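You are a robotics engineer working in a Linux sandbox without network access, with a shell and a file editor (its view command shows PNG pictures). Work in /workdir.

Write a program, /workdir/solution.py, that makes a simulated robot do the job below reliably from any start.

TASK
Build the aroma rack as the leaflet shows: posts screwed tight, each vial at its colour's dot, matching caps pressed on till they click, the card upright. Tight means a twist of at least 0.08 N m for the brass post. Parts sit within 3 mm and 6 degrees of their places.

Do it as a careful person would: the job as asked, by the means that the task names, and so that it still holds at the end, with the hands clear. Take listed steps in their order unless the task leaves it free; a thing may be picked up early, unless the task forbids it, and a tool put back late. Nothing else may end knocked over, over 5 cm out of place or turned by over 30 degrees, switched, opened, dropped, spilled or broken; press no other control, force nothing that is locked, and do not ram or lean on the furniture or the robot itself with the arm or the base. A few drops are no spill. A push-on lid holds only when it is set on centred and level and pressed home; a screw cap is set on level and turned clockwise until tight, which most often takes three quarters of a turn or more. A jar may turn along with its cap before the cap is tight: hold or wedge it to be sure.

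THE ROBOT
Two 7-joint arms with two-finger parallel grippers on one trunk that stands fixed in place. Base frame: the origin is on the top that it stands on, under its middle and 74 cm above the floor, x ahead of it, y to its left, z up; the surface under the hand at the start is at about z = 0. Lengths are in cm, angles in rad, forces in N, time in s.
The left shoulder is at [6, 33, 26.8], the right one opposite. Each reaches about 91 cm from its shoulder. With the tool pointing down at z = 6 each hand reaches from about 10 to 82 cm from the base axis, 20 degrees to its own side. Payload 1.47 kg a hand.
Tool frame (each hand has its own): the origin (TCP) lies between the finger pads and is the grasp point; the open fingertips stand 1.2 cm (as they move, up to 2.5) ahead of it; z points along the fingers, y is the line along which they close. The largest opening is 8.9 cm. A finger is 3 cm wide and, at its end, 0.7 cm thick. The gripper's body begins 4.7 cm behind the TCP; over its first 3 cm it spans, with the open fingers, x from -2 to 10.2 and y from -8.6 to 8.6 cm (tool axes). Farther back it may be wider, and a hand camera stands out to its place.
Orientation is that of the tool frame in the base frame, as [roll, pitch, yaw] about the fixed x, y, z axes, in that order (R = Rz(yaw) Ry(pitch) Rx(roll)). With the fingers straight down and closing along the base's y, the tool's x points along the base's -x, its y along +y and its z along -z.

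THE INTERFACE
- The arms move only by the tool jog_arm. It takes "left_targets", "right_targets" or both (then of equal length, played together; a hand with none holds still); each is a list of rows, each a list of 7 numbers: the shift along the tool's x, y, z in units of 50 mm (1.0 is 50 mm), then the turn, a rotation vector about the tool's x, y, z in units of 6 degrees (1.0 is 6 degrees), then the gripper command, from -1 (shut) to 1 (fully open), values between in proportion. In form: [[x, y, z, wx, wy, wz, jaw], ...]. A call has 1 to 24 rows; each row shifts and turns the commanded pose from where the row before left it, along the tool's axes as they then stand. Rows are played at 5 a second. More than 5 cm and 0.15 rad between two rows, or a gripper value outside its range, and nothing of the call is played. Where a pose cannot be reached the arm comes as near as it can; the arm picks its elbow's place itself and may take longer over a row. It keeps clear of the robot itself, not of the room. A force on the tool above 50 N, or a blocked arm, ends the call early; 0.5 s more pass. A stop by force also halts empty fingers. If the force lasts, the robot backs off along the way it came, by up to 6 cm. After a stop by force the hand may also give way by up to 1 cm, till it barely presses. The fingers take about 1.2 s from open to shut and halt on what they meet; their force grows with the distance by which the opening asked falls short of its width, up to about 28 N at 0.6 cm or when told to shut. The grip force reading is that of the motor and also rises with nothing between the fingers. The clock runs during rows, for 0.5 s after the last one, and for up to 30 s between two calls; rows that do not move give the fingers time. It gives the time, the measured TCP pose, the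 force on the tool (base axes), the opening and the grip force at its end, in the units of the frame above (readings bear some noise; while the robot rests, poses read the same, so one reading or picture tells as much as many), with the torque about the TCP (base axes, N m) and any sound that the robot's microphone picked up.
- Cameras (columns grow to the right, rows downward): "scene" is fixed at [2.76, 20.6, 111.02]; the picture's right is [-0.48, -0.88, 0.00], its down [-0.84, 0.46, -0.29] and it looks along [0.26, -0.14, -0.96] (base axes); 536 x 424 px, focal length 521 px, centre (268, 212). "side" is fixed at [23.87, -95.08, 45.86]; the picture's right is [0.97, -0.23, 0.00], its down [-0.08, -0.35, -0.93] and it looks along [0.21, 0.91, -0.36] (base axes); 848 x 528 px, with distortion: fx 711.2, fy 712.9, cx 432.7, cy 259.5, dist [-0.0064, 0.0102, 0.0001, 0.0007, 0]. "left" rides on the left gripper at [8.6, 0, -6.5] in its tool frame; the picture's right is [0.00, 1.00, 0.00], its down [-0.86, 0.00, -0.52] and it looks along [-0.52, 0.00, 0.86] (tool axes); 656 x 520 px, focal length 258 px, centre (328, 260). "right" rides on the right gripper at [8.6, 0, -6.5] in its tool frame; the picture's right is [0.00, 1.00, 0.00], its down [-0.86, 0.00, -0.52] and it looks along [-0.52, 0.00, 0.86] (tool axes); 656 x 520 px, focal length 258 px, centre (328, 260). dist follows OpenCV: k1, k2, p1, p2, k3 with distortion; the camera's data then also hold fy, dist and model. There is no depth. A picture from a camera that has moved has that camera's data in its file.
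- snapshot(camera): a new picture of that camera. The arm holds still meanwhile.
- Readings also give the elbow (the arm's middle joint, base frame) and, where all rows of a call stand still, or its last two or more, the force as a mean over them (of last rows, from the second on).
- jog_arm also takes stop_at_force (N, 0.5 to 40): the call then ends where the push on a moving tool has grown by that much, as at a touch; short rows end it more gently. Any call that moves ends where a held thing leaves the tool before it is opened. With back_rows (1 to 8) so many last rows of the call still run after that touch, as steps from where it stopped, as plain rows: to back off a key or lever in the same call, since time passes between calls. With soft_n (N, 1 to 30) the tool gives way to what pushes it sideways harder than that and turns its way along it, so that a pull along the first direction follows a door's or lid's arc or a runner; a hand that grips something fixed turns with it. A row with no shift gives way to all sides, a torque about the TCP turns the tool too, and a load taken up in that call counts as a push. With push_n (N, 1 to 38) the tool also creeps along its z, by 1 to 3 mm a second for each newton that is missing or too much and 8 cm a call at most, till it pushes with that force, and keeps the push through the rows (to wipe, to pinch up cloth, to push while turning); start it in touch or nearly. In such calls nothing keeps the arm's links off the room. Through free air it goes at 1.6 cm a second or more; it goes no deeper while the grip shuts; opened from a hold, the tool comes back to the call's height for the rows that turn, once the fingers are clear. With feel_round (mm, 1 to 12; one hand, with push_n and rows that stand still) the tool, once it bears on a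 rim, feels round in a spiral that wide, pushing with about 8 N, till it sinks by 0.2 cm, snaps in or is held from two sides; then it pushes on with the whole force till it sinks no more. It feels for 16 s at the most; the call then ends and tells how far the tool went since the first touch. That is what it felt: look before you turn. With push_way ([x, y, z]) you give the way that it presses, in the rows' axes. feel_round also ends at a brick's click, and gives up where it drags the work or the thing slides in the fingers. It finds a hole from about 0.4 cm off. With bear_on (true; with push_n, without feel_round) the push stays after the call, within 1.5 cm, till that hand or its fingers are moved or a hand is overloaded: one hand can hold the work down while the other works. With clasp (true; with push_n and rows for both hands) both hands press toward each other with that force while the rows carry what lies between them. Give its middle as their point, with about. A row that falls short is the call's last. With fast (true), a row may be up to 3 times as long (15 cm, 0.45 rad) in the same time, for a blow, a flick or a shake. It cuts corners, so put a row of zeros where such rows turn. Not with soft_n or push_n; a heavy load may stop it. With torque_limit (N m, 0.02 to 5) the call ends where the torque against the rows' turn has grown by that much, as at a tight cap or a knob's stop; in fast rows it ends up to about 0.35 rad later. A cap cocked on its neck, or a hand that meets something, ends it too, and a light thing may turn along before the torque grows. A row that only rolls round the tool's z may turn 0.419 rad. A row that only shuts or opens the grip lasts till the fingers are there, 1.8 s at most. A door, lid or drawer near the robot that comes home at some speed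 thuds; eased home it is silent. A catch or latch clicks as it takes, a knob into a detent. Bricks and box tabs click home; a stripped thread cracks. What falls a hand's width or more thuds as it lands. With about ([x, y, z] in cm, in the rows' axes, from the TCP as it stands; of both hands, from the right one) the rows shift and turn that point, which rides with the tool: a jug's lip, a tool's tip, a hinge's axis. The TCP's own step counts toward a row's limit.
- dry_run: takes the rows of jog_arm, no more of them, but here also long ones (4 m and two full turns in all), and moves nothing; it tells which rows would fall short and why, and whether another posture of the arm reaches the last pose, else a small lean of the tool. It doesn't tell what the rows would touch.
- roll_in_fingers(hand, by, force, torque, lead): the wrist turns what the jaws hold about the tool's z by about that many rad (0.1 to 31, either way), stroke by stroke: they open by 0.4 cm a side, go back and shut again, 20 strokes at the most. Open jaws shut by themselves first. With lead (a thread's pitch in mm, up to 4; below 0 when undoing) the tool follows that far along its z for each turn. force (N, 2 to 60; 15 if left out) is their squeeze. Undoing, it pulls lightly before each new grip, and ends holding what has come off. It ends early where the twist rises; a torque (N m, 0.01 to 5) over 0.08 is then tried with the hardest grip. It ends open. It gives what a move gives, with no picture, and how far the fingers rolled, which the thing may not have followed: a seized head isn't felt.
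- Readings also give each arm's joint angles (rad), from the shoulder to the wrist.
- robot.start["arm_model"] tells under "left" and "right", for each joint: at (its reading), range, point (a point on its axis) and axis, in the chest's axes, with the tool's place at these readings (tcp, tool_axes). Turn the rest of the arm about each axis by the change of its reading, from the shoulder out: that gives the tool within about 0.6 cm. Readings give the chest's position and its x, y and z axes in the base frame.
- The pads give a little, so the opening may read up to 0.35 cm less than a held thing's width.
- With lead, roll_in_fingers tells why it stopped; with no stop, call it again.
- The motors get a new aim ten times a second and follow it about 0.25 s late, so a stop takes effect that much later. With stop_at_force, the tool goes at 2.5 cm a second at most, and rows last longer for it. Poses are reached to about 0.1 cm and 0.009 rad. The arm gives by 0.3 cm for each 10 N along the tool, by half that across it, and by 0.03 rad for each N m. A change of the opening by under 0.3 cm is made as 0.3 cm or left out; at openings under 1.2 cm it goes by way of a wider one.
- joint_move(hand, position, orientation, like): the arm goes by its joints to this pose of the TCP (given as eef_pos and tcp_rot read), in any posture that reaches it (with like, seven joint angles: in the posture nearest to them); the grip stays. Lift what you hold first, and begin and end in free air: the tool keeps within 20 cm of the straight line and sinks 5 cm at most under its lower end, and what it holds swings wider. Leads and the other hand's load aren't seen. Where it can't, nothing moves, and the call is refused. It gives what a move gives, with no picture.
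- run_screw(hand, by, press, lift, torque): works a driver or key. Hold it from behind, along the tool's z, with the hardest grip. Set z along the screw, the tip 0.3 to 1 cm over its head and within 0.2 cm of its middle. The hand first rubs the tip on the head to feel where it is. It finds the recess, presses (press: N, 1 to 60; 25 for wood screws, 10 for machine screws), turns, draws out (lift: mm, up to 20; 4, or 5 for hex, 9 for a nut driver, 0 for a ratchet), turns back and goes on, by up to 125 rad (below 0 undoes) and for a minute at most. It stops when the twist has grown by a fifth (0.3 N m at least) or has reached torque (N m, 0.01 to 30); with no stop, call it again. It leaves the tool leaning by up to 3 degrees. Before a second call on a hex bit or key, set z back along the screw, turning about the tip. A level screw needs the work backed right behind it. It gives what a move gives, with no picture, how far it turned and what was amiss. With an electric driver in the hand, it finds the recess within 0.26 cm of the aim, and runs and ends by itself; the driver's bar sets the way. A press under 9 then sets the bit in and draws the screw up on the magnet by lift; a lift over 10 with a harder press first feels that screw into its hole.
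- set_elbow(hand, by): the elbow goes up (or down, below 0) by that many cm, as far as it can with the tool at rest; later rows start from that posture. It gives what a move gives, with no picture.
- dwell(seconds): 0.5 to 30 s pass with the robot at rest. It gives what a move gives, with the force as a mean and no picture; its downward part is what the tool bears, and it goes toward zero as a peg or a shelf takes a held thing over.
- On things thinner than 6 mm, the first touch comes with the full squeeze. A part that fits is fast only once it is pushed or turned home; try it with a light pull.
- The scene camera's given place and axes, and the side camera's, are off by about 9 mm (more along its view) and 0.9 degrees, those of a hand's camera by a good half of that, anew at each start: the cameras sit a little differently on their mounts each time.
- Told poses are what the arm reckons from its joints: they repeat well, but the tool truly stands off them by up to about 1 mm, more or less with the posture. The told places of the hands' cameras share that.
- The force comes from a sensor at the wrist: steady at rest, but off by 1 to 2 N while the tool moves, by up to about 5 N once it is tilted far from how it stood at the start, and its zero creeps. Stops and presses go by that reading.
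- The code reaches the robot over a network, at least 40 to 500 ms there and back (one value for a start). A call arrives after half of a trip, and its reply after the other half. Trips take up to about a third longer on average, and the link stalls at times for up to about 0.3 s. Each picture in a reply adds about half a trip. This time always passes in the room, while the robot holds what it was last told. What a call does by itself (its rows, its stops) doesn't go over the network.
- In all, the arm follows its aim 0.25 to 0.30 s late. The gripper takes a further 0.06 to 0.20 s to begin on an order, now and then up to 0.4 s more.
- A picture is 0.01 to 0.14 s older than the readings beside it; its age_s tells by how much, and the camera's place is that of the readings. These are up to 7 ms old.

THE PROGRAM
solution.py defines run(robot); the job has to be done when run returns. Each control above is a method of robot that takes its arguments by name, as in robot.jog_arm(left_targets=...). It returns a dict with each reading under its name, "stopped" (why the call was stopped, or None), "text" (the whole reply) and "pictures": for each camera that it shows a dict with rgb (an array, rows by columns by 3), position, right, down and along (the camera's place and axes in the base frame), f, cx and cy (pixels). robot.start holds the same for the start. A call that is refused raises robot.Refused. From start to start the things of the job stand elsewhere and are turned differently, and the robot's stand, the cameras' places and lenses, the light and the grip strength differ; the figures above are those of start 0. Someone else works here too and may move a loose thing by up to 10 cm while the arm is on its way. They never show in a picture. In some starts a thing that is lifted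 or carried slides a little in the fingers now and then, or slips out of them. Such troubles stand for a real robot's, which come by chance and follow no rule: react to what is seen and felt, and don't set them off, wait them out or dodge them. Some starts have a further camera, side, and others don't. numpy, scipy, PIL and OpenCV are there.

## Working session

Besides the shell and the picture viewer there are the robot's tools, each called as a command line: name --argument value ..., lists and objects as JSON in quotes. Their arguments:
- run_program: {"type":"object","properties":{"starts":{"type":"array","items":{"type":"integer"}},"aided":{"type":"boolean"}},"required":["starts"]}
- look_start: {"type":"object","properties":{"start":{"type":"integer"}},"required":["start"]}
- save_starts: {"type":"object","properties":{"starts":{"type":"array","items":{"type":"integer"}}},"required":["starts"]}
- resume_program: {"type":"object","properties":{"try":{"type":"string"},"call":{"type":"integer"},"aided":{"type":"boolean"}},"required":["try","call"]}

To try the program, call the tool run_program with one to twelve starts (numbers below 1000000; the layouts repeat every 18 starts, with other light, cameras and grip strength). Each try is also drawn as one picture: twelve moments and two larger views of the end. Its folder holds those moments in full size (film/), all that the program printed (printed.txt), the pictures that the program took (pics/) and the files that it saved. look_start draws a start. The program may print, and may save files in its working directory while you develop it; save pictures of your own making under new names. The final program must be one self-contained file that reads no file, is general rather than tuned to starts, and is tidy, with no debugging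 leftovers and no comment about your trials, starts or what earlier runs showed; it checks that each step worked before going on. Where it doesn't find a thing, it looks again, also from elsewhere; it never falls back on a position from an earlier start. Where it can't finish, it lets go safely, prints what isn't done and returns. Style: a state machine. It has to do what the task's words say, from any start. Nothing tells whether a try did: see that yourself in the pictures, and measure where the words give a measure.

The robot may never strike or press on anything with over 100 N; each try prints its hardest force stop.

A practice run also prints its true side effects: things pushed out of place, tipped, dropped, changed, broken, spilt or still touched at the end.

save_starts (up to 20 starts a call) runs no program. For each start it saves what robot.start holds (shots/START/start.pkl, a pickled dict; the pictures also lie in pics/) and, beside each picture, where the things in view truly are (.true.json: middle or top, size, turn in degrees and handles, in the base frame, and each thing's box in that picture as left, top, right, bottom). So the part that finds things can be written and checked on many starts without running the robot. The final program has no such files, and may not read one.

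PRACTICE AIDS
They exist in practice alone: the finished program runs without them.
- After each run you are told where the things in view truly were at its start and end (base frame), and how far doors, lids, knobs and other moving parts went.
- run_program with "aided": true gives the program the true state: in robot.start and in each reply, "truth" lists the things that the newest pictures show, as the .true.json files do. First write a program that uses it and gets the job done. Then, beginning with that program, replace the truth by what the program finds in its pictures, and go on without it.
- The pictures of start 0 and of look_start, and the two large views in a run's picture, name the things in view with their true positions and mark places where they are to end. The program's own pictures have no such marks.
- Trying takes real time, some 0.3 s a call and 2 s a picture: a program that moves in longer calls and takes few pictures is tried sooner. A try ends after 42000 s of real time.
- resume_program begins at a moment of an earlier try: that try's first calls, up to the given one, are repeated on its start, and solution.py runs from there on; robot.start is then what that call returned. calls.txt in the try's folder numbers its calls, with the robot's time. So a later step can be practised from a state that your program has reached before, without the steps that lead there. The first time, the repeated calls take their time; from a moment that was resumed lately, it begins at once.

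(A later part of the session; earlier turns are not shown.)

```bash
cd /workdir; cat src/a_head.py src/b_arm.py src/c_world.py
```

```text
"""Builds the aroma rack: base, posts, rail, vials, caps and card, in the leaflet's order.

Lengths are in cm, angles in rad, forces in N.  A pose is a 4 x 4 matrix in the base frame.
"""
import itertools
import math
from collections import Counter, namedtuple

import cv2
import numpy as np
from scipy.optimize import linear_sum_assignment
from scipy.sparse.csgraph import dijkstra
from scipy.spatial.transform import Rotation

HANDS = ("left", "right")
OTHER = {"left": "right", "right": "left"}
EX, EY, EZ = np.eye(3)
DEG = math.pi / 180


# ---------------------------------------------------------------------------------------------
# Geometry
# ---------------------------------------------------------------------------------------------

def turn(vector):
    return Rotation.from_rotvec(vector).as_matrix()


def turn_vector(matrix):
    return Rotation.from_matrix(matrix).as_rotvec()


def pose(position=(0, 0, 0), rotation=None):
    result = np.eye(4)
    result[:3, 3] = position
    if rotation is not None:
        result[:3, :3] = rotation
    return result


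def flat_pose(x, y, z, yaw=0.0):
    return pose((x, y, z), turn(EZ * yaw))


def inverse(frame):
    return pose(-frame[:3, :3].T @ frame[:3, 3], frame[:3, :3].T)


def apply(frame, points):
    return np.asarray(points, float) @ frame[:3, :3].T + frame[:3, 3]


def shifted(frame, shift):
    result = np.array(frame)
    result[..., :3, 3] += shift
    return result


def twist(step):
    """The pose of a small step given as shift and rotation vector."""
    return pose(step[:3], turn(step[3:]))


def unit(vector):
    vector = np.asarray(vector, float)
    return vector / np.maximum(np.linalg.norm(vector, axis=-1, keepdims=True), 1e-9)


def length(vector):
    return float(np.linalg.norm(vector))


def symmetric(*angles):
    return [sign * angle for angle in angles for sign in ((1, -1) if angle else (1,))]


def heading(vector):
    return math.atan2(vector[1], vector[0])


def level(angle):
    return np.array([math.cos(angle), math.sin(angle), 0.0])


def angle_between(a, b):
    return math.acos(np.clip(unit(a) @ unit(b), -1, 1))


def align(a, b):
    """The shortest rotation that takes direction a to direction b."""
    axis = np.cross(a, b)
    if length(axis) < 1e-9:
        axis = np.cross(a, EX if abs(unit(a)[0]) < 0.9 else EY)
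    return turn(unit(axis) * angle_between(a, b))


def axis_pose(position, axis):
    return pose(position, align(EZ, axis))


def lying_pose(position, yaw):
    """A pose whose z is level and points toward the yaw, with its y up."""
    return pose(position, np.column_stack([np.cross(EZ, level(yaw)), EZ, level(yaw)]))


def tilt(frame):
    return angle_between(frame[:3, 2], EZ)


def is_lying(frame):
    return abs(frame[2, 2]) < 0.7


def tool_down(yaw, pitch=0.0, roll=0.0):
    """Fingers down, camera toward yaw; pitch > 0 lowers the camera, roll leans over a finger."""
    return turn(EZ * yaw) @ np.diag([1.0, -1.0, -1.0]) @ turn(-EY * pitch) @ turn(EX * roll)


def gap(a, b):
    """Distance and angle between two poses."""
    return length(a[:3, 3] - b[:3, 3]), length(turn_vector(a[:3, :3].T @ b[:3, :3]))


def between(a, b, share):
    step = turn_vector(a[:3, :3].T @ b[:3, :3]) * share
    return pose(a[:3, 3] + (b[:3, 3] - a[:3, 3]) * share, a[:3, :3] @ turn(step))


# ---------------------------------------------------------------------------------------------
# The robot's body: kinematics and covering spheres
# ---------------------------------------------------------------------------------------------

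OPEN = 8.9
# Spheres of the right arm's links with all joints at zero, from its foot: link, x, y, z, radius.
# The left arm is its mirror image.
LINK_SPHERES = np.array([
    (1, 0, 0.5, 20, 4.9), (1, 0, 1.0, 26.8, 5.4), (2, 0, 5.0, 26.8, 5.2),
    (2, 0, 9.3, 26.3, 5.2), (2, 0, 9.3, 32.5, 4.8), (2, 0, 9.0, 38.5, 5.0), (2, 0, 4.5, 38.5, 4.9),
    (2, 0, 0, 39, 4.9), (2, 0, 0, 45, 4.7), (3, 1.5, -0.5, 50.5, 4.8), (3, 5.25, 0, 56.1, 5.0),
    (4, 5.25, -4.5, 56.1, 4.8), (4, 5.25, -9, 56.1, 4.8), (4, 1.5, -9, 61, 4.5),
    (4, -2.5, -8.5, 66, 4.6), (4, -2.5, -4.5, 66.5, 4.5), (4, -2.5, 0, 67, 4.6),
    (4, -2.5, 0, 72.5, 4.3), (5, -2.5, -0.5, 77.5, 4.4), (5, -2.5, -5, 81.5, 3.6),
    (5, -2.5, -8.5, 85.5, 3.4), (5, -2.5, -8.5, 90.3, 4.2), (6, -2.5, -4, 90.3, 4.2),
    (6, -2.5, 0.5, 90.3, 4.3), (6, -6.5, 0, 89.5, 4.2), (6, -10.1, 0, 88.5, 4.4),
    (6, -10.1, 0, 94, 4.2), (6, -10.1, 0, 97.5, 4.2)], float)
FOOT_RADIUS, COLUMN_RADIUS = 6.4, 4.9


def reach_of_tips(opening):
    """How far the fingertips stand ahead of the TCP: they swing on 5.5 cm links."""
    return math.sqrt(5.5 ** 2 - (opening / 2 - 0.89) ** 2) - 3.01


def hand_spheres(opening):
    """Spheres (x, y, z, radius) that cover gripper and camera in the tool frame."""
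    tip, pad = reach_of_tips(opening), opening / 2
    finger = [(x, pad + 0.32, tip - back, 0.33) for x in np.linspace(-1.2, 1.2, 5)
              for back in (0.33, 0.8, 1.3)]
    finger += [(x, pad + y, tip - 0.05, 0.05) for x in (-1.45, 1.45) for y in (0.05, 0.6)]
    finger += [(x, pad + 1.1, tip - 1.65, 0.15) for x in (-1.4, -0.5, 0.5, 1.4)]
    finger += [(x, pad + 0.62, tip - back, 0.65) for x in (-0.95, 0, 0.95) for back in (2.1, 3, 3.9)]
    finger += [(0, pad + 1.3, tip - 5.2, 1.4), (0, pad + 2.9, tip - 6.3, 1.2),
               (0, pad + 3.9, tip - 7.2, 1.1)]
    spheres = finger + [(x, -y, z, r) for x, y, z, r in finger]
    spheres += [(x, y, -6.1, 1.5) for x in (-1.2, 1.2) for y in (-3.7, -1.25, 1.25, 3.7)]
    spheres += [(0, y, z, 3.7) for y in (-1.7, 1.7) for z in (-9.5, -13)]
    spheres += [(8.8, y, -6.9, 1.9) for y in (-0.6, 0.6)] + [(6.6, 0, -8.4, 1.0), (4.6, 0, -9.8, 1.0)]
    return np.array(spheres)


class Arm:
    """Kinematics of one arm; every method takes a batch of postures or poses."""

    def __init__(self, model, chest):
        self.zero = np.array(model["at"], float)
        self.low, self.high = np.array(model["range"], float).T
        self.point = np.array(model["point"], float) + chest
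        self.axis = unit(model["axis"])
        axes = Rotation.from_matrix(np.array(model["tool_axes"], float).T).as_matrix()
        self.tcp = pose(np.array(model["tcp"], float) + chest, axes)
        self.cross = np.array([np.cross(axis, -np.eye(3)) for axis in self.axis])
        links = self.links(np.zeros((1, 7)))[0]
        self.point = np.array([apply(f, p) for f, p in zip(links, self.point)])
        self.axis = np.array([f[:3, :3] @ a for f, a in zip(links, self.axis)])
        self.cross = np.array([np.cross(axis, -np.eye(3)) for axis in self.axis])
        self.tcp, self.zero = links[7] @ self.tcp, np.zeros(7)
        self.foot = self.point[0] * (1, 1, 0)
        self.sense = float(np.sign(self.axis[0, 2]))
        self.wrist_sense = float(np.sign(self.axis[6] @ self.tcp[:3, 2]))
        self.link_of = LINK_SPHERES[:, 0].astype(int)
        self.centres = LINK_SPHERES[:, 1:4] * (1, self.sense, 1) + self.foot

    def links(self, postures):
        """How each link has moved from the zero posture, the fixed foot first."""
        angles = (np.asarray(postures, float) - self.zero)[..., None, None]
        turns = np.eye(3) + np.sin(angles) * self.cross + (1 - np.cos(angles)) * (self.cross @ self.cross)
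        steps = np.zeros(turns.shape[:2] + (4, 4))
        steps[..., :3, :3], steps[..., 3, 3] = turns, 1
        steps[..., :3, 3] = self.point - (turns @ self.point[:, :, None])[..., 0]
        frames = [np.broadcast_to(np.eye(4), steps[:, 0].shape)]
        for joint in range(7):
            frames.append(frames[-1] @ steps[:, joint])
        return np.stack(frames, 1)

    def tool(self, postures):
        return self.links(postures)[:, 7] @ self.tcp

    def spheres(self, postures):
        """The links' spheres (x, y, z, radius) in the base frame."""
        frames = self.links(postures)[:, self.link_of]
        centres = (frames[..., :3, :3] @ self.centres[:, :, None])[..., 0] + frames[..., :3, 3]
        radii = np.broadcast_to(LINK_SPHERES[:, 4:], centres.shape[:2] + (1,))
        return np.concatenate([centres, radii], -1)

    def guess(self, targets):
        """Elbow-up postures that point the arm at the targets with the wrist rolled to suit."""
        wrists = targets[:, :3, 3] - 22 * targets[:, :3, 2] - self.foot
        bearing = np.arctan2(wrists[:, 1], wrists[:, 0])
        postures = np.tile([0, -0.2, 0, 2.2, 0, 1.1, 0], (len(targets), 1))
        postures[:, 0] = bearing * self.sense
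        upright = self.tool(postures)
        step = np.swapaxes(upright[:, :3, :3], 1, 2) @ targets[:, :3, :3]
        roll = np.arctan2(step[:, 1, 0] - step[:, 0, 1], step[:, 0, 0] + step[:, 1, 1])
        postures[:, 6] = roll * self.wrist_sense
        return np.clip(postures, self.low + 0.1, self.high - 0.1)

    def solve(self, targets, seeds, rounds=30, margin=0.06, settle=0.0):
        """Damped least squares from the seeds; gives the postures and which of them arrived."""
        postures = np.array(np.broadcast_to(seeds, (len(targets), 7)), float)
        low, high = self.low + margin, self.high - margin
        for count in range(rounds + 1):
            frames = self.links(postures)
            tools = frames[:, 7] @ self.tcp
            spin = Rotation.from_matrix(targets[:, :3, :3] @ np.swapaxes(tools[:, :3, :3], 1, 2))
            error = np.hstack([(targets[:, :3, 3] - tools[:, :3, 3]) / 30, spin.as_rotvec()])
            size = np.linalg.norm(error, axis=1)
            if count == rounds or (size.max() < 2e-4 and not settle):
                return postures, size < 3e-3
            axes = (frames[:, :7, :3, :3] @ self.axis[:, :, None])[..., 0]
            points = (frames[:, :7, :3, :3] @ self.point[:, :, None])[..., 0] + frames[:, :7, :3, 3]
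            levers = np.cross(axes, tools[:, None, :3, 3] - points) / 30
            jacobian = np.concatenate([levers, axes], -1)
            push = (jacobian @ error[:, :, None])[..., 0]
            jacobian *= ~(((postures <= low) & (push < 0)) | ((postures >= high) & (push > 0)))[..., None]
            normal = np.swapaxes(jacobian, 1, 2) @ jacobian
            normal += (1e-4 + 0.05 * size ** 2)[:, None, None] * np.eye(6)
            drift = np.zeros_like(postures)
            if count < rounds - 5:
                drift[:, 2] = -settle * postures[:, 2]
            error -= (drift[:, None] @ jacobian)[:, 0]
            step = drift + (jacobian @ np.linalg.solve(normal, error[:, :, None]))[..., 0]
            step /= np.maximum(1, np.abs(step).max(1, keepdims=True) / 0.5)
            postures = np.clip(postures + step, low, high)


# ---------------------------------------------------------------------------------------------
# The kit, the work board and the room
# ---------------------------------------------------------------------------------------------
# A part's frame has its origin in the middle of its foot and z up; x runs along the base (toward
# the card slot), the rail and the card.

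BOARD = np.array([32.0, 80.0, 0.9])
BOARD_TOP = BOARD[2]
BOARD_CUPS = [(-2.5, 25), (-5.5, 32), (4.5, 25), (-12.5, 32), (1.5, 32)]
BOARD_RINGS = [(-10.4, 25), (-10.4, -25)]
BOARD_CARD_STAND = (9.5, -28)
CUP_RADIUS, CUP_HEIGHT, RING_RADIUS, RING_HEIGHT = 1.72, 2.2, 1.33, 1.0
CARD_STAND = np.array([1.5, 6.0, 1.2])

BASE = np.array([38.0, 7.8, 2.2])
RAIL = np.array([28.0, 4.0, 0.9])
CARD = np.array([7.0, 0.3, 9.0])
# The card's coloured dots, which both of its faces bear, and their radius.
CARD_DOTS, CARD_DOT_RADIUS = np.array([(2.13, CARD[1] / 2, 6.6 - 1.1 * row) for row in range(5)]), 0.4
HOLES = 4.4 * np.arange(-2, 3)
HOLE_RADIUS, PIN_HOLE_RADIUS, PIN_HOLE_X = 1.275, 0.42, 12.6
ROW_X, ROW_Y, DOT_Y, DOT_Z = -4.0, 0.3, -2.81, 2.265
DOT_RADIUS, DOT_RIM_RADIUS, POCKET_DEPTH = 0.65, 0.87, 1.0
STUD_RADIUS, STUD_HEIGHT = 0.3, 1.0
SLOT_X, HOLDER = 14.38, np.array([7.96, 1.18, 1.18])
POST_RADIUS, POST_SHOULDER, PIN_RADIUS, PIN_TOP, POST_LENGTH = 0.79, 4.2, 0.385, 5.2, 5.6
VIAL_RADIUS, BAND, STOPPER_RADIUS, STOPPER, VIAL_LENGTH = 1.21, (6.28, 8.48), 0.96, (8.65, 9.6), 9.7
CAP_RADIUS, CAP_BORE, CAP_RIM, CAP_HEIGHT, CAP_SEAT = 1.33, 1.0, 1.74, 1.85, 8.58
HEIGHTS = {"base": BASE[2], "rail": RAIL[2], "card": CARD[2], "post": POST_LENGTH, "vial": VIAL_LENGTH,
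           "cap": CAP_HEIGHT}
COLOURS = ("red", "yellow", "green", "purple", "black")


class Solid:
    """A box, or a cylinder about its z, given by its middle's pose and its half sizes."""

    def __init__(self, frame, half, is_round=False):
        self.frame, self.half, self.is_round = frame, np.array(half, float), is_round
        self.extent = np.abs(frame[:3, :3]) @ self.half
        self.ball = (*frame[:3, 3], length(self.half))

    def moved(self, frame):
        return Solid(frame @ self.frame, self.half, self.is_round)

    def distance(self, points):
        local = (points - self.frame[:3, 3]) @ self.frame[:3, :3]
        if self.is_round:
            beyond = np.stack([np.hypot(local[..., 0], local[..., 1]), np.abs(local[..., 2])], -1)
            beyond -= self.half[1:]
        else:
            beyond = np.abs(local) - self.half
        return np.linalg.norm(np.maximum(beyond, 0), axis=-1) + np.minimum(beyond.max(-1), 0)

    def hides(self, points, eye, slack=0.04):
        """Which of the points lie behind the solid as seen from the eye."""
        start = (points - self.frame[:3, 3]) @ self.frame[:3, :3]
        way = (eye - self.frame[:3, 3]) @ self.frame[:3, :3] - start + 1e-9
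        half = self.half - slack
        a, b = (-half - start) / way, (half - start) / way
        enter, leave = np.minimum(a, b), np.maximum(a, b)
        if self.is_round:
            square = (way[:, :2] ** 2).sum(1)
            nearest = -(start * way)[:, :2].sum(1) / square
            chord = (half[0] ** 2 - (start[:, :2] ** 2).sum(1)) / square + nearest ** 2
            chord = np.sign(chord) * np.sqrt(np.abs(chord))
            enter[:, 0], leave[:, 0] = nearest - chord, nearest + chord
        return np.maximum(enter.max(1), 0) < np.minimum(leave.min(1), 1)


def near_sight(solids, points, eye):
    """Those of the solids that come near enough to the lines from the points to the eye to hide any."""
    balls, middle = np.array([solid.ball for solid in solids]), points.mean(0)
    offsets, way = balls[:, :3] - middle, eye - middle
    offsets -= np.outer(np.clip(offsets @ way / (way @ way), 0, 1), way)
    spread = np.linalg.norm(points - middle, axis=1).max()
    return itertools.compress(solids, np.linalg.norm(offsets, axis=1) < balls[:, 3] + spread)


def box(size, x=0.0, y=0.0, z=0.0):
    return Solid(pose((x, y, z + size[2] / 2)), np.array(size) / 2)


def cylinder(radius, height, x=0.0, y=0.0, z=0.0):
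    return Solid(pose((x, y, z + height / 2)), (radius, radius, height / 2), True)


def clearance(solids, spheres, limit=6.0):
    """The least gap between the solids and each set of spheres, at most the limit."""
    points, radii = spheres[..., :3].reshape(-1, 3), spheres[..., 3].ravel()
    gaps = np.full(len(points), limit)
    pad = radii + limit
    low, high = points.min(0) - pad.max(), points.max(0) + pad.max()
    for solid in solids:
        middle = solid.frame[:3, 3]
        if (middle + solid.extent < low).any() or (middle - solid.extent > high).any():
            continue
        near = np.flatnonzero(points[:, 2] - pad < middle[2] + solid.extent[2])
        for axis in (1, 0):
            near = near[np.abs(points[near, axis] - middle[axis]) < pad[near] + solid.extent[axis]]
        gaps[near] = np.minimum(gaps[near], solid.distance(points[near]) - radii[near])
    return gaps.reshape(spheres.shape[:-1]).min(-1)


def place_spheres(frames, spheres):
    """The spheres as they stand in each of the frames."""
    centres = np.swapaxes(frames[..., :3, :3] @ spheres[:, :3].T, -1, -2) + frames[..., None, :3, 3]
    return np.concatenate([centres, np.broadcast_to(spheres[:, 3:], centres.shape[:-1] + (1,))], -1)


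def sphere_grid(xs, ys, zs, radius):
    return np.array([point + (radius,) for point in itertools.product(xs, ys, zs)], float)


SHAPES = {
    "base": [box(BASE), box(HOLDER, SLOT_X, ROW_Y, BASE[2])] + [
        cylinder(STUD_RADIUS, STUD_HEIGHT, ROW_X + x, ROW_Y, BASE[2]) for x in (-PIN_HOLE_X, PIN_HOLE_X)],
    "rail": [box(RAIL)],
    "card": [box(CARD)],
    "post": [cylinder(POST_RADIUS, POST_SHOULDER), cylinder(PIN_RADIUS, POST_LENGTH)],
    "vial": [cylinder(VIAL_RADIUS, BAND[1]), cylinder(STOPPER_RADIUS, STOPPER[1])],
    "cap": [cylinder(CAP_RADIUS, CAP_RIM)]}
COVERS = {
    "base": sphere_grid(np.linspace(-18.5, 18.5, 32), (-3.4, 0, 3.4), (0.6, 1.6), 0.6),
    "rail": sphere_grid(np.linspace(-13.6, 13.6, 30), (-1.55, 1.55), (0.45,), 0.45),
    "card": sphere_grid(np.linspace(-3.3, 3.3, 7), (0,), np.linspace(0.2, 8.8, 6), 0.2),
    "post": sphere_grid((0,), (0,), np.linspace(0.8, 4.8, 6), POST_RADIUS),
    "vial": sphere_grid((0,), (0,), np.linspace(1.2, 8.5, 8), VIAL_RADIUS),
    "cap": np.array([tuple(0.45 * level(a))[:2] + (0.92, 0.92) for a in np.arange(6) * 60 * DEG])}
MAST = [cylinder(5.2, 5.5), cylinder(4.2, 10), box((20, 6.4, 3.8), -2.5, 0, 9.4),
        Solid(axis_pose((-8.4, 0, 40), (-13.8, 0, 56)), (2.5, 2.5, 30), True),
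        box((24, 22, 40), -12, 0, 68)]


class Part:
    """One part of the kit; pose is None while its place is unknown."""

    def __init__(self, kind, colour=None, number=None):
        self.kind, self.colour, self.pose = kind, colour, None
        self.name = " ".join(str(word) for word in (colour, kind, number) if word)
        self.last = self.seat = None
        self.done = self.doubted = False

    def unseat(self):
        self.seat, self.done, self.doubted = None, False, True

    def solids(self):
        return [] if self.pose is None else [solid.moved(self.pose) for solid in SHAPES[self.kind]]


class World:
    """What is known about the places of the parts, the board and the room around it."""

    def __init__(self):
        self.board, self.least_y, self.frame, self.feet = None, -13.0, list(MAST), []
        self.base, self.rail, self.card = Part("base"), Part("rail"), Part("card")
        self.posts = [Part("post", number=number) for number in (1, 2)]
        self.vials = [Part("vial", colour) for colour in COLOURS]
        self.caps = [Part("cap", colour) for colour in COLOURS]
        self.parts = [self.base, *self.posts, self.rail, *self.vials, *self.caps, self.card]
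        self.dots = None

    def set_base(self, frame):
        """Places the base and every part that is seated on it."""
        self.base.pose = frame
        for part in self.parts:
            if part.seat is not None:
                part.pose = None if frame is None else frame @ part.seat

    def place(self, part, frame):
        if part is self.base:
            self.set_base(frame)
        part.pose, part.doubted = frame, False

    def free_seats(self, part):
        """Where the part may go, as poses on the base."""
        if part.kind == "post":
            seats = [flat_pose(ROW_X + x, ROW_Y, BASE[2]) for x in (-PIN_HOLE_X, PIN_HOLE_X)]
            return [seat for seat in seats if not any(np.array_equal(post.seat, seat) for post in self.posts)]
        if part.kind == "rail":
            return [flat_pose(ROW_X, ROW_Y, BASE[2] + POST_SHOULDER)]
        if part.kind == "card":
            return [flat_pose(SLOT_X, ROW_Y, BASE[2])]
        height = BASE[2] - POCKET_DEPTH + (CAP_SEAT if part.kind == "cap" else 0)
        return [flat_pose(ROW_X + HOLES[self.dots.index(part.colour)], ROW_Y, height)]

    def seat_under(self, part):
        """The free seat in which the part stands already, if there is one."""
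        for seat in self.free_seats(part):
            off = inverse(self.base.pose @ seat) @ part.pose
            if length(off[:2, 3]) < 0.35 and off[2, 3] < 0.7 and tilt(off) < 7 * DEG:
                return seat
        return None

    def card_slots(self):
        """The card's poses in its stand on the board and in its slot on the base."""
        stand = self.board @ flat_pose(*BOARD_CARD_STAND, BOARD_TOP, -math.pi / 2)
        return [stand] + ([] if self.base.pose is None else [self.base.pose @ self.free_seats(self.card)[0]])

    def on_board(self, points, inset=0.0):
        local = apply(inverse(self.board), points)
        return (np.abs(local[..., :2]) < BOARD[:2] / 2 - inset).all(-1)

    def is_perched(self, part):
        """Whether the part is a post that lies across the board's edge."""
        ends = apply(part.pose, [-0.8 * EZ, (POST_LENGTH + 0.8) * EZ])
        return part.kind == "post" and is_lying(part.pose) and self.on_board(ends).sum() == 1

    def floor(self, points):
        """The height of what bears a thing at these places: the base, the board or the table."""
        heights = np.where(self.on_board(points), BOARD_TOP, 0.0)
        if self.base.pose is None:
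            return heights
        on_base = (np.abs(apply(inverse(self.base.pose), points)[..., :2]) < BASE[:2] / 2).all(-1)
        return np.where(on_base, self.base.pose[2, 3] + BASE[2], heights)

    def ground(self):
        table = [box((400, 400, 20), z=-20)]
        return table + ([box((44, 100, 12), 32, -3)] if self.board is None else [box(BOARD).moved(self.board)])

    def holders(self):
        if self.board is None:
            return []
        solids = [cylinder(CUP_RADIUS, CUP_HEIGHT, x, y, BOARD_TOP) for x, y in BOARD_CUPS]
        solids += [cylinder(RING_RADIUS, RING_HEIGHT, x, y, BOARD_TOP) for x, y in BOARD_RINGS]
        solids.append(box(CARD_STAND, *BOARD_CARD_STAND, BOARD_TOP))
        return [solid.moved(self.board) for solid in solids]

    def room(self):
        """Walls, sill and leaflet around the board, or around all its likely places while unseen."""
        slope = turn(EY * math.atan2(14.6, 26.5))
        leaflet = Solid(pose(np.array([24.7, -38.5, 13.25]) + slope @ (4, 0, 0), slope), (4.2, 22, 15.6))
        solids = [box((200, 20, 200), 0, 72), box((20, 300, 200), 49), box((12, 150, 6), 39, -49, 30),
                  leaflet, box((16, 44, 12), 32, -38.5)]
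        boards = [flat_pose(29, y, 0) for y in (self.least_y, 9)] if self.board is None else [self.board]
        return [solid.moved(board) for board in boards for solid in solids]

    def things(self, without=()):
        return self.feet + self.holders() + [s for part in self.parts if part not in without for s in part.solids()]
```

```bash
cd /workdir; cat src/d_plan.py src/e_body.py
```

```text
# ---------------------------------------------------------------------------------------------
# Planning
# ---------------------------------------------------------------------------------------------

PARKED = np.array([1.6, 0.2, -1.7, 0.7, 0.0, 1.7, 0.0])
SINGULAR, JOINT_WEIGHTS, MOST_LEGS = 0.15, (1, 1, 1, 1, 0.7, 0.7, 0.4), 1500
POSTURE_STYLES = ((0, 0, 0), (0.9, -0.8, 0), (-0.9, 0.8, 0), (0, 0, 1.3), (0, 0, -1.3))


class Trouble(Exception):
    """A step did not go as planned; the state machine decides what to do about it."""


class NoWay(Trouble):
    """An arm cannot get where it should; it has not moved against anything."""


class Lost(Trouble):
    """A part is not where it was thought to be."""

    def __init__(self, part, why):
        super().__init__(f"the {part.name} {why}")
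        self.part = part


class Hopeless(Trouble):
    """Trying again would not help."""


class Planner:
    """Finds postures and ways that keep an arm, its hand and its load clear of everything."""

    def __init__(self, start, world):
        chest = np.array(start["chest position"], float)
        self.arms = {hand: Arm(start["arm_model"][hand], chest) for hand in HANDS}
        self.world, self.columns = world, []
        for arm in self.arms.values():
            x, y, _ = arm.foot
            world.feet += [cylinder(FOOT_RADIUS + 0.1, 1.4, x, y), box((6, 6.4, 5), x - 6.7, y, 1.2)]
            self.columns.append(cylinder(COLUMN_RADIUS, 20, x, y))
        world.frame += self.columns
        self.random = np.random.default_rng(0)
        posture, arm = np.array([start["left_joint angles"]], float), self.arms["left"]
        spheres = np.vstack([arm.spheres(posture)[0], place_spheres(arm.tool(posture)[0], hand_spheres(OPEN))])
        world.least_y = max(world.least_y, (spheres[:, 1] + spheres[:, 3]).max() - 58.9)

    def hand_gaps(self, tools, opening, without=()):
        """The hand's gaps to the ground and to everything else that stands still."""
        spheres = place_spheres(tools, hand_spheres(opening))
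        others = np.minimum(clearance(self.world.things(without), spheres, 2.0),
                            clearance(self.world.frame + self.world.room(), spheres, 3.0) - 0.7)
        return clearance(self.world.ground(), spheres, 2.0), others

    def arm_gap(self, hand, postures, opening, other=PARKED):
        """What is left of the margins between the arm and the robot, the room and the things."""
        arm, other_arm = self.arms[hand], self.arms[OTHER[hand]]
        links = arm.spheres(postures)
        gripper = hand_spheres(opening)
        gripper = np.vstack([gripper[gripper[:, 3] > 0.6], (0, 0, 1, 1.8)])
        wrist, gripper = links[:, arm.link_of >= 5], place_spheres(arm.tool(postures), gripper)
        far = np.concatenate([wrist, gripper], 1)
        moving = np.concatenate([links[:, (arm.link_of > 1) & (arm.link_of < 5)], far], 1)
        opposite = np.vstack([other_arm.spheres(other[None])[0],
                              apply(other_arm.tool(other[None])[0], [(3, 0, -5)]).ravel().tolist() + [10]])

        def least(a, b):
            apart = np.linalg.norm(a[:, :, None, :3] - b[:, None, :, :3], axis=-1)
            return (apart - a[:, :, None, 3] - b[:, None, :, 3]).min((1, 2))

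        return np.min([
            clearance(self.world.room(), moving) - 1.5,
            clearance(self.world.ground() + self.world.things(), links[:, arm.link_of >= 3]) - 1.5,
            clearance(self.columns, wrist) - 3.9, clearance(self.columns, gripper) - 2.6,
            clearance(MAST, moving) - 1.5, least(far, links[:, arm.link_of <= 2]) - 2.6,
            least(moving, opposite[None]) - 3.2], 0)

    def postures(self, hand, ways, opening):
        """Follows each way (a row of tool poses) with the arm: the first posture and its cost."""
        arm = self.arms[hand]
        best, costs = np.zeros((len(ways), 7)), np.full(len(ways), np.inf)
        for style in POSTURE_STYLES:
            todo = np.flatnonzero(costs > 1.0)
            if not len(todo):
                break
            seeds = arm.guess(ways[todo, 0])
            seeds[:, [0, 2, 4]] += style
            first, good = arm.solve(ways[todo, 0], seeds, 24, 0.14, 0.0 if any(style) else 0.3)
            chain = [first]
            for step in range(1, ways.shape[1]):
                posture, arrived = arm.solve(ways[todo, step], chain[-1], 8, 0.03)
                good &= arrived & (np.abs(posture - chain[-1]).max(1) < 0.6)
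                chain.append(posture)
            if not good.any():
                continue
            todo, chain = todo[good], np.stack(chain, 1)[good]
            free = self.arm_gap(hand, chain.reshape(-1, 7), opening).reshape(len(todo), -1).min(1)
            slack = np.minimum(chain - arm.low, arm.high - chain).min(1)
            cost = (3 * np.maximum(0, 0.25 - slack).sum(1) + 2 * np.maximum(0, 0.6 - slack[:, 6])
                    + 0.3 * np.abs(chain[:, 0, 2]) + 0.15 * np.abs(chain[:, 0, 4])
                    + 2 * np.maximum(0, 0.25 - np.abs(chain[:, :, 5]).min(1))
                    + 0.3 * np.maximum(0, 3 - free) + 3 * (free < 0.55))
            cost[free < 0] = np.inf
            better = cost < costs[todo]
            best[todo[better]], costs[todo[better]] = chain[better, 0], cost[better]
        return best, costs

    def travel_gap(self, hand, postures, opening, load, other):
        """What is left of the wider margins that hold while the arm travels."""
        spheres, without = hand_spheres(opening), ()
        if load is not None:
            part, in_hand = load
            spheres, without = np.vstack([spheres, place_spheres(in_hand, COVERS[part.kind])]), (part,)
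        spheres = place_spheres(self.arms[hand].tool(postures), spheres)
        solids = self.world.ground() + self.world.things(without) + self.world.frame + self.world.room()
        return np.minimum(clearance(solids, spheres, 3.0) - 2.5,
                          self.arm_gap(hand, postures, opening, other) - 1.5)

    def is_free(self, hand, a, b, *state):
        """Whether a straight joint move keeps the margins that its ends have, or leads out of a tight spot."""
        shares = np.linspace(0, 1, 3 + int(np.abs(b - a).max() / 0.04))
        line = a + shares[:, None] * (b - a)
        needed = max(min(*self.travel_gap(hand, np.array([a, b]), *state), 0) - 0.3, -2.4)
        for postures in (line[::6], line):
            gaps = self.travel_gap(hand, postures, *state)
            if (gaps < np.minimum(needed, np.maximum.accumulate(gaps) - 0.05)).any():
                return False
        return True

    def route(self, hand, start, goal, trail, *state):
        """Postures to pass on straight joint moves from start to goal; the trail is how the arm came to the start."""
        nodes, checked = np.array([start, goal]), {}

        def is_free(leg):
            if leg not in checked:
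                checked[leg] = self.is_free(hand, *nodes[list(leg)], *state)
            return checked[leg]

        if is_free((0, 1)):
            return self.split(hand, nodes)
        for extra in self.stopovers(hand, nodes, trail, *state):
            nodes = np.vstack([nodes, extra])
            spans = np.abs((nodes - nodes[:, None]) * JOINT_WEIGHTS).max(-1) + 0.5
            while len(checked) < MOST_LEGS:
                spans[tuple(zip(*(leg for leg, free in checked.items() if not free)))] = np.inf
                before, chain = dijkstra(spans, indices=0, return_predecessors=True)[1], [1]
                while chain[0] > 0:
                    chain.insert(0, before[chain[0]])
                if chain[0] < 0:
                    break
                if all(map(is_free, sorted(zip(chain, chain[1:]), key=min))):
                    return self.split(hand, nodes[chain])
        raise NoWay(f"the {hand} arm has no free way")

    def stopovers(self, hand, ends, trail, *state):
        """Batches of free postures: first along the trail and above the ends, then ever wider around the line."""
        arm, least = self.arms[hand], min(self.travel_gap(hand, ends, *state).min(), 0)
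        tools = np.array([shifted(tool, shift) for tool in arm.tool(ends) for shift in (
            6 * EZ, 14 * EZ, 12 * EZ + 10 * EX, 10 * unit(tool[:3, 3] - arm.foot) + 5 * EZ)])
        postures, tightest = np.vstack([arm.solve(tools, np.repeat(ends, 4, 0), 10, 0.15)[0], *trail[-3:]]), -2.0
        for spread in (0.25, 0.4, 0.55, 0.7, 0.85) * 4:
            free = self.travel_gap(hand, postures, *state) > max(least, tightest) - 0.05
            yield postures[free & (np.abs(postures[:, [1, 5]]).min(1) > SINGULAR)]
            postures = ends[0] + self.random.random((16, 1)) * (ends[1] - ends[0])
            postures += self.random.normal(0, spread, postures.shape)
            postures[::2, 2] = 0.5 - postures[::2, 0]
            postures, tightest = np.clip(postures, arm.low + 0.2, arm.high - 0.2), -0.6

    def split(self, hand, postures):
        """Halves each leg until the tool keeps close to a straight line on it."""
        result = []
        for a, b in zip(postures, postures[1:]):
            shares = np.linspace(0, 1, 13)[:, None]
            places = self.arms[hand].tool(a + shares * (b - a))[:, :3, 3]
            off_line = np.linalg.norm(places - places[0] - shares * (places[-1] - places[0]), axis=1).max()
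            sinking = min(places[0, 2], places[-1, 2]) - places[:, 2].min()
            middles = a + shares[[6, 5, 7, 4, 8]] * (b - a)
            middle = middles[np.argmax(np.minimum(np.abs(middles[:, 1]), SINGULAR))]
            result += self.split(hand, [a, middle, b]) if off_line > 16 or sinking > 3.5 else [b]
        return result


# ---------------------------------------------------------------------------------------------
# Moving
# ---------------------------------------------------------------------------------------------

ROW_SHIFT, ROW_TURN, ROW_TIME, CALL_ROWS = 5.0, 6 * DEG, 0.2, 24


class Body:
    """The robot's controls in terms of poses, with its readings and what each hand holds."""

    def __init__(self, robot, planner):
        self.robot, self.planner = robot, planner
        self.reading, self.heard = robot.start, []
        self.aim = {hand: self.tool(hand) for hand in HANDS}
        self.jaw = {hand: OPEN for hand in HANDS}
        self.load = {hand: None for hand in HANDS}
        self.retreat = {hand: None for hand in HANDS}
        self.trail = {hand: [] for hand in HANDS}

    def tool(self, hand):
        rotation = Rotation.from_euler("xyz", self.reading[hand + "_tcp_rot"]).as_matrix()
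        return pose(self.reading[hand + "_eef_pos"], rotation)

    def posture(self, hand):
        return np.array(self.reading[hand + "_joint angles"], float)

    def opening(self, hand):
        return self.reading[hand + "_gripper_width"]

    def force(self, hand):
        return np.array(self.reading.get(hand + "_mean force", self.reading[hand + "_contact_force"]), float)

    def call(self, control, **arguments):
        try:
            self.reading = getattr(self.robot, control)(**arguments)
        except self.robot.Refused as refusal:
            raise NoWay(f"{control} was refused: {refusal}") from None
        self.heard += [line for line in self.reading["text"].splitlines() if line.startswith("heard")]
        return self.reading

    def rest(self, seconds=0.5):
        self.call("dwell", seconds=seconds)

    def take_aim(self, hand):
        """Takes the measured pose for the commanded one; right for a hand that nothing pushes."""
        self.aim[hand] = self.tool(hand)

    def row(self, hand, start, end):
        step = inverse(start) @ end
        jaw = float(np.clip(2 * self.jaw[hand] / OPEN - 1, -1, 1))
        return [*(step[:3, 3] / ROW_SHIFT).tolist(), *(turn_vector(step[:3, :3]) / ROW_TURN).tolist(), jaw]

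    def still_rows(self, hand, count):
        return [self.row(hand, np.eye(4), np.eye(4))] * count

    def move(self, hand, *targets, speed=12.0, settle=1, **options):
        """Straight lines through the targets; tells whether they were all played."""
        poses = [self.aim[hand]]
        for target in targets:
            start = poses[-1]
            distance, angle = gap(start, target)
            count = max(1, math.ceil(distance / (speed * ROW_TIME)), math.ceil(angle / min(0.14, speed / 60)))
            poses += [between(start, target, (step + 1) / count) for step in range(count)]
        rows = [self.row(hand, a, b) for a, b in zip(poses, poses[1:])] + self.still_rows(hand, settle)
        for first in range(0, len(rows), CALL_ROWS):
            reply = self.call("jog_arm", **{hand + "_targets": rows[first:first + CALL_ROWS]}, **options)
            if reply["stopped"] or "out of reach" in reply["text"]:
                self.take_aim(hand)
                return False
        self.aim[hand] = poses[-1]
        return True

    def go(self, hand, *targets, **options):
        """A move through free air, which has to arrive."""
        if not self.move(hand, *targets, **options):
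            raise Trouble(f"the {hand} hand was stopped: {self.reading['stopped'] or 'out of reach'}")
        distance, angle = gap(self.tool(hand), self.aim[hand])
        if distance > 0.25 or angle > 0.02:
            self.take_aim(hand)

    def set_jaw(self, hand, opening):
        self.jaw[hand] = opening
        self.call("jog_arm", **{hand + "_targets": self.still_rows(hand, 2)})
        return self.opening(hand)

    def back_off(self, hand):
        """Rises straight up to where the hand began its way down among the things."""
        top, self.retreat[hand] = self.retreat[hand], None
        if top is not None:
            self.go(hand, shifted(self.aim[hand], max(0.0, top[2, 3] - self.aim[hand][2, 3]) * EZ), speed=8)

    def swing(self, hand, posture, target=None, halvings=2):
        """One joint move; where the robot refuses it, it is tried in two halves."""
        tool = self.planner.arms[hand].tool(posture[None])[0] if target is None else target
        angles = Rotation.from_matrix(tool[:3, :3]).as_euler("xyz")
        try:
            reply = self.call("joint_move", hand=hand, position=tool[:3, 3].tolist(),
                              orientation=angles.tolist(), like=posture.tolist())
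        except NoWay:
            if not halvings:
                raise
            self.swing(hand, (self.posture(hand) + posture) / 2, None, halvings - 1)
            return self.swing(hand, posture, target, halvings - 1)
        self.aim[hand] = tool
        if reply["stopped"] or gap(self.tool(hand), tool)[0] > 0.5:
            self.take_aim(hand)
            raise Trouble(f"the {hand} arm was stopped: {reply['stopped']}")

    def travel(self, hand, goal, target=None):
        """Brings the arm into the goal posture by joint moves, each checked from where it starts."""
        planner, route = self.planner, []
        self.back_off(hand)
        state = max(self.opening(hand), 1.0), self.load[hand], self.posture(OTHER[hand])
        for _ in range(12):
            if not route or not planner.is_free(hand, self.posture(hand), route[0], *state):
                route = planner.route(hand, self.posture(hand), goal, self.trail[hand], *state)
            posture = route.pop(0)
            self.trail[hand].append(self.posture(hand))
            self.swing(hand, posture, None if route else target)
            if not route:
                return
        raise NoWay(f"the {hand} arm does not get into its posture")

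    def is_parked(self, hand):
        return self.tool(hand)[2, 3] > 55

    def park(self, hand):
        if not self.is_parked(hand):
            self.travel(hand, PARKED)

    def reach(self, hand, target, posture, opening=None):
        """Parks the other arm and brings the tool to the target in the given posture, with that opening."""
        self.park(OTHER[hand])
        if opening is not None and opening < self.jaw[hand]:
            self.back_off(hand)
            self.set_jaw(hand, opening)
        self.travel(hand, posture, target)
        if opening is not None:
            self.set_jaw(hand, opening)
```

```bash
cd /workdir; cat src/f_see.py
```

```text
# ---------------------------------------------------------------------------------------------
# Pictures, and fitting the parts' outlines to their edges
# ---------------------------------------------------------------------------------------------

CHANNEL_WEIGHTS = np.array([1.0, 1.5, 1.5], np.float32)
CLEAR_EDGE = 2.0
# Each colour's hue in degrees, and the chroma from which it stands out from wood and board.
HUES = {"red": (23, 9), "yellow": (93, 24), "green": (150, 3), "purple": (-50, 6)}
# How far, in cm, one round after the other of a fit looks for edges.
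CLOSE = (0.15, 0.1, 0.06, 0.05, 0.05)
NEAR = (0.4, 0.3, 0.2) + CLOSE
WIDE = (1.2, 1.0, 0.8, 0.6, 0.5) + NEAR


def finger_solids(opening):
    """What the gripper hides of its own camera's picture, in the tool frame."""
    tip, pad = reach_of_tips(opening), opening / 2
    solids = [box((8.0, 30, 6), z=-10.5)]
    for side in (-1, 1):
        solids += [box((3.3, 0.95, 2.0), 0, side * (pad + 0.35), tip - 1.85),
                   box((3.5, 1.6, 4.0), 0, side * (pad + 0.65), tip - 5.3),
                   box((4.2, 6.5, 5.0), 0, side * (pad + 2.6), tip - 8.9)]
    return solids


class View:
    """A hand camera's picture; mounts holds what is known of how each camera sits off its place."""

    def __init__(self, picture, told, hand, tool, opening, mounts):
        self.told, self.hand, self.tool, self.mounts = told, hand, tool, mounts
        self.focus = float(picture["f"])
        self.centre = np.array([picture["cx"], picture["cy"]], float) - 0.5
        rgb = cv2.GaussianBlur(np.asarray(picture["rgb"])[:, :, :3].astype(np.float32) / 255, (0, 0), 0.7)
        self.lab = cv2.cvtColor(rgb, cv2.COLOR_RGB2Lab) * CHANNEL_WEIGHTS
        self.warmth = np.log((rgb[..., 0] + rgb[..., 1] + 0.06) / (2 * rgb[..., 2] + 0.06)).astype(np.float16)
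        self.size, self.known = np.array(rgb.shape[1::-1]), {}
        self.fingers = [solid.moved(tool) for solid in finger_solids(opening)]
        pixels = np.mgrid[:self.size[0]:8, :self.size[1]:8].T
        rays = np.dstack([(pixels - self.centre) / self.focus, np.ones(pixels.shape[:2])])
        clear = self.shows(apply(self.frame, 40 * rays.reshape(-1, 3)), border=-1).reshape(pixels.shape[:2])
        self.clear = cv2.erode(clear.astype(np.float32), None)

    @property
    def frame(self):
        return self.told @ self.mounts[self.hand]

    def likeness(self, colour):
        """How much each pixel looks like the colour, from 0 to 1."""
        if colour not in self.known:
            self.known[colour] = (255 * np.clip(np.min(self.colour_tests(colour), 0), 0, 1) + 0.5).astype(np.uint8)
        return self.known[colour] * np.float32(1 / 255)

    def colour_tests(self, colour):
        """Images that all reach 1 where a pixel has the colour."""
        light, a, b = cv2.split(self.lab / CHANNEL_WEIGHTS)
        warmth = self.warmth.astype(np.float32)
        if colour == "warm":
            return [warmth + 0.3]
        if colour == "brass":
            usual = np.median(warmth[::8, ::8][(self.clear > 0) & (b[::8, ::8] > np.percentile(b[::8, ::8], 30))])
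            return [(warmth - usual - 0.12) / 0.3, (b - 1.3 * np.abs(a)) / 5]
        if colour == "speckled":
            return [np.sqrt(np.abs(cv2.cornerMinEigenVal(light, 7))) / 2 - 0.25]
        if colour == "black":
            return [(7 - b) / 4, (b + 14) / 4, (8 - np.abs(a)) / 4, (62 - light) / 15]
        hue, least = HUES[colour]
        cos, sin = math.cos(hue * DEG), math.sin(hue * DEG)
        return [(a * cos + b * sin - 1.5 * np.abs(b * cos - a * sin) - least) / 10]

    def project(self, points):
        local = apply(inverse(self.frame), points)
        return self.centre + self.focus * local[..., :2] / np.maximum(local[..., 2:], 0.1)

    def shows(self, points, solids=(), border=4):
        pixels, eye = self.project(points), self.frame[:3, 3]
        shown = ((pixels > border) & (pixels < self.size - 1 - border)).all(-1)
        for solid in near_sight((*solids, *self.fingers), points[shown], eye) if shown.any() else ():
            shown[shown] = ~solid.hides(points[shown], eye)
        return shown

    @staticmethod
    def read(image, pixels):
        """The image's values at a two-dimensional array of pixels."""
        return cv2.remap(image, pixels.astype(np.float32), None, cv2.INTER_LINEAR, borderMode=cv2.BORDER_REPLICATE)

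    def edges(self, points, tangents, reach):
        """Looks across each stretch of outline: its normal, and the offset and strength of the edge."""
        pixels = self.project(points)
        along = unit(self.project(points + 0.01 * tangents) - pixels)
        across = along[:, ::-1] * (1, -1)
        steps = np.arange(-math.ceil(reach) - 2, math.ceil(reach) + 2.1, 0.5)
        line = pixels[:, None] + steps[:, None] * across[:, None]
        profile = sum(self.read(self.lab, line + shift * along[:, None]) for shift in (-1.2, 0, 1.2)) / 3
        slope = np.linalg.norm(profile[:, 4:] - profile[:, :-4], axis=-1) / 2
        before, middle, after = slope[:, :-2], slope[:, 1:-1], slope[:, 2:]
        offsets = steps[3:-3] + 0.25 * (after - before) / np.maximum(2 * middle - before - after, 1e-6)
        strength = middle ** 2 / (middle ** 2 + CLEAR_EDGE ** 2) * np.sqrt(middle / (slope.max(1)[:, None] + 1e-6))
        strength *= (middle >= before) & (middle > after)
        best = np.argmax(strength * np.exp(-(steps[3:-3] / reach) ** 2), 1)
        rows = np.arange(len(points))
        return across, np.clip(offsets[rows, best], -reach - 1, reach + 1), strength[rows, best]


class Outline:
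    """The edges of a shape, as points with tangents; those of round sides depend on the eye."""

    def __init__(self, solids, spacing):
        self.solids, self.spacing = solids, spacing
        self.points, self.tangents, self.sides = np.zeros((0, 3)), np.zeros((0, 3)), []

    def add(self, points, tangents):
        self.points = np.vstack([self.points, points])
        self.tangents = np.vstack([self.tangents, np.broadcast_to(tangents, np.shape(points))])
        return self

    def spread(self, start, end):
        count = max(1, round(length(end - start) / self.spacing))
        return start + (np.arange(count)[:, None] + 0.5) / count * (end - start)

    def line(self, start, end):
        start, end = np.array(start, float), np.array(end, float)
        return self.add(self.spread(start, end), unit(end - start))

    def rectangle(self, size, x, y, z):
        corners = np.array([(-1, -1, 0), (1, -1, 0), (1, 1, 0), (-1, 1, 0)]) * (size[0] / 2, size[1] / 2, 0)
        for start, end in zip(corners, np.roll(corners, 1, 0)):
            self.line(start + (x, y, z), end + (x, y, z))
        return self

    def uprights(self, size):
        for x, y in itertools.product((-size[0] / 2, size[0] / 2), (-size[1] / 2, size[1] / 2)):
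            self.line((x, y, 0), (x, y, size[2]))
        return self.rectangle(size, 0, 0, 0)

    def circles(self, radius, xs, y, z):
        count = max(10, round(2 * math.pi * radius / min(self.spacing, 0.45)))
        outward = np.array([level(angle) for angle in np.arange(count) * 2 * math.pi / count])
        for x in xs:
            self.add(radius * outward + (x, y, z), np.cross(EZ, outward))
        return self

    def drum(self, radius, low, high, ends=(0, 1)):
        self.sides.append((radius, self.spread(low * EZ, high * EZ)))
        for end in ends:
            self.circles(radius, [0], 0, (low, high)[end])
        return self

    def joined(self, other, shift):
        """This outline together with another, which is shifted."""
        both = Outline(self.solids + [solid.moved(pose(shift)) for solid in other.solids], self.spacing)
        return both.add(self.points, self.tangents).add(other.points + shift, other.tangents)

    def seen(self, frame, view, hiders=()):
        """The points and tangents, in the base frame, that the view shows of the shape."""
        points, tangents = [self.points], [self.tangents]
        eye = apply(inverse(frame), view.frame[:3, 3])
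        for radius, axis in self.sides:
            if length(eye[:2]) > 1.5 * radius:
                for side in (-1, 1):
                    points.append(axis + radius * level(heading(eye) + side * math.acos(radius / length(eye[:2]))))
                    tangents.append(np.tile(EZ, (len(axis), 1)))
        points, tangents = apply(frame, np.vstack(points)), np.vstack(tangents) @ frame[:3, :3].T
        shown = view.shows(points, [*hiders, *(solid.moved(frame) for solid in self.solids)])
        return points[shown], tangents[shown]


def board_outline():
    outline = Outline([], 1.0).rectangle(BOARD, 0, 0, BOARD_TOP)
    for x, y in BOARD_RINGS:
        outline.circles(RING_RADIUS, [x], y, BOARD_TOP + RING_HEIGHT)
    return outline


def dotted_card_outline():
    outline = Outline(SHAPES["card"], 0.3).rectangle(CARD, 0, 0, CARD[2]).uprights(CARD)
    outward = np.array([turn(EY * angle * DEG) @ EX for angle in range(0, 360, 36)])
    for dot, face in itertools.product(CARD_DOTS, (1, -1)):
        outline.add(dot * (face, face, 1) + CARD_DOT_RADIUS * outward, np.cross(EY, outward))
    return outline


OUTLINES = {
    "board": board_outline(),
    "base": Outline(SHAPES["base"], 0.8).rectangle(BASE, 0, 0, BASE[2])
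    .circles(HOLE_RADIUS, ROW_X + HOLES, ROW_Y, BASE[2]).circles(DOT_RIM_RADIUS, ROW_X + HOLES, DOT_Y, DOT_Z)
    .circles(DOT_RADIUS, ROW_X + HOLES, DOT_Y, DOT_Z).rectangle(HOLDER, SLOT_X, ROW_Y, BASE[2] + HOLDER[2]),
    "rail": Outline(SHAPES["rail"], 0.6).rectangle(RAIL, 0, 0, RAIL[2]).circles(HOLE_RADIUS, HOLES, 0, RAIL[2])
    .circles(PIN_HOLE_RADIUS, (-PIN_HOLE_X, PIN_HOLE_X), 0, RAIL[2]),
    "card": Outline(SHAPES["card"], 0.3).rectangle(CARD, 0, 0, CARD[2]).uprights(CARD),
    "dotted card": dotted_card_outline(),
    "post": Outline(SHAPES["post"], 0.2).drum(POST_RADIUS, 0, POST_SHOULDER)
    .drum(PIN_RADIUS, POST_SHOULDER, PIN_TOP, []).circles(0.2, [0], 0, POST_LENGTH),
    "vial": Outline(SHAPES["vial"], 0.2).drum(VIAL_RADIUS, *BAND).drum(STOPPER_RADIUS, *STOPPER),
    "cap": Outline(SHAPES["cap"], 0.2).drum(CAP_RADIUS, 0, CAP_RIM),
    "open cap": Outline(SHAPES["cap"], 0.2).drum(CAP_RADIUS, 0, CAP_RIM).circles(CAP_BORE, [0], 0, 0)}
OUTLINES["rack"] = OUTLINES["base"].joined(OUTLINES["rail"], (ROW_X, ROW_Y, BASE[2] + POST_SHOULDER))


def fit(outline, frame, views, doubt, reaches=NEAR, pivot=None, hiders=(), calibrate=None):
    """Moves an outline onto the edges in the views; gives its pose.

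    doubt says how far the pose may be off along and about the axes of the pivot.  With calibrate,
    the doubt of the cameras' mounts, these are corrected as well.
    """
    pivot = pose(frame[:3, 3]) if pivot is None else pivot
    mounts = views[0].mounts
    hands = sorted({view.hand for view in views}) if calibrate is not None else []
    prior = np.concatenate([doubt] + [calibrate] * len(hands)) ** -2.0
    total = np.concatenate([np.zeros(6)] + [[*mounts[h][:3, 3], *turn_vector(mounts[h][:3, :3])] for h in hands])
    in_pivot = inverse(pivot) @ frame
    for distance in reaches:
        normal, pull = np.diag(prior), -prior * total
        for view in views:
            points, tangents = outline.seen(frame, view, hiders)
            if len(points) < 4:
                continue
            camera = view.frame
            local = apply(inverse(camera), points)
            reach = float(np.clip(distance * view.focus / local[:, 2].mean(), 1.5, 20))
            across, offsets, strength = view.edges(points, tangents, reach)
            slope = np.column_stack([across, -(across * local[:, :2]).sum(1) / local[:, 2]])
            slope *= view.focus / local[:, 2:]
            turned = slope @ camera[:3, :3].T @ pivot[:3, :3]
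            rows = np.zeros((len(points), len(prior)))
            rows[:, :6] = np.hstack([turned, np.cross(apply(inverse(pivot), points) - total[:3], turned)])
            if hands:
                first = 6 + 6 * hands.index(view.hand)
                rows[:, first:first + 6] = -np.hstack([slope, np.cross(local, slope)])
            weights = strength / (1 + (2 * offsets / reach) ** 2) / (0.6 * reach) ** 2
            normal += rows.T @ (weights[:, None] * rows)
            pull += rows.T @ (weights * offsets)
        total = total + np.linalg.solve(normal, pull)
        frame = pivot @ twist(total[:6]) @ in_pivot
        for index, hand in enumerate(hands, 1):
            mounts[hand] = twist(total[6 * index:6 * index + 6])
    return frame


def support(outline, frame, views, hiders=()):
    """How well edges bear out the outline, from 0 to 1, and in how many whole views' worth."""
    found, count = 0.0, 0
    for view in views:
        points, tangents = outline.seen(frame, view, hiders)
        if len(points) >= 4:
            _, offsets, strength = view.edges(points, tangents, 2.0)
            found += (strength * np.exp(-offsets ** 2 / 2)).sum()
            count += len(points)
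    return found / max(count, 1), count / len(outline.points)
```

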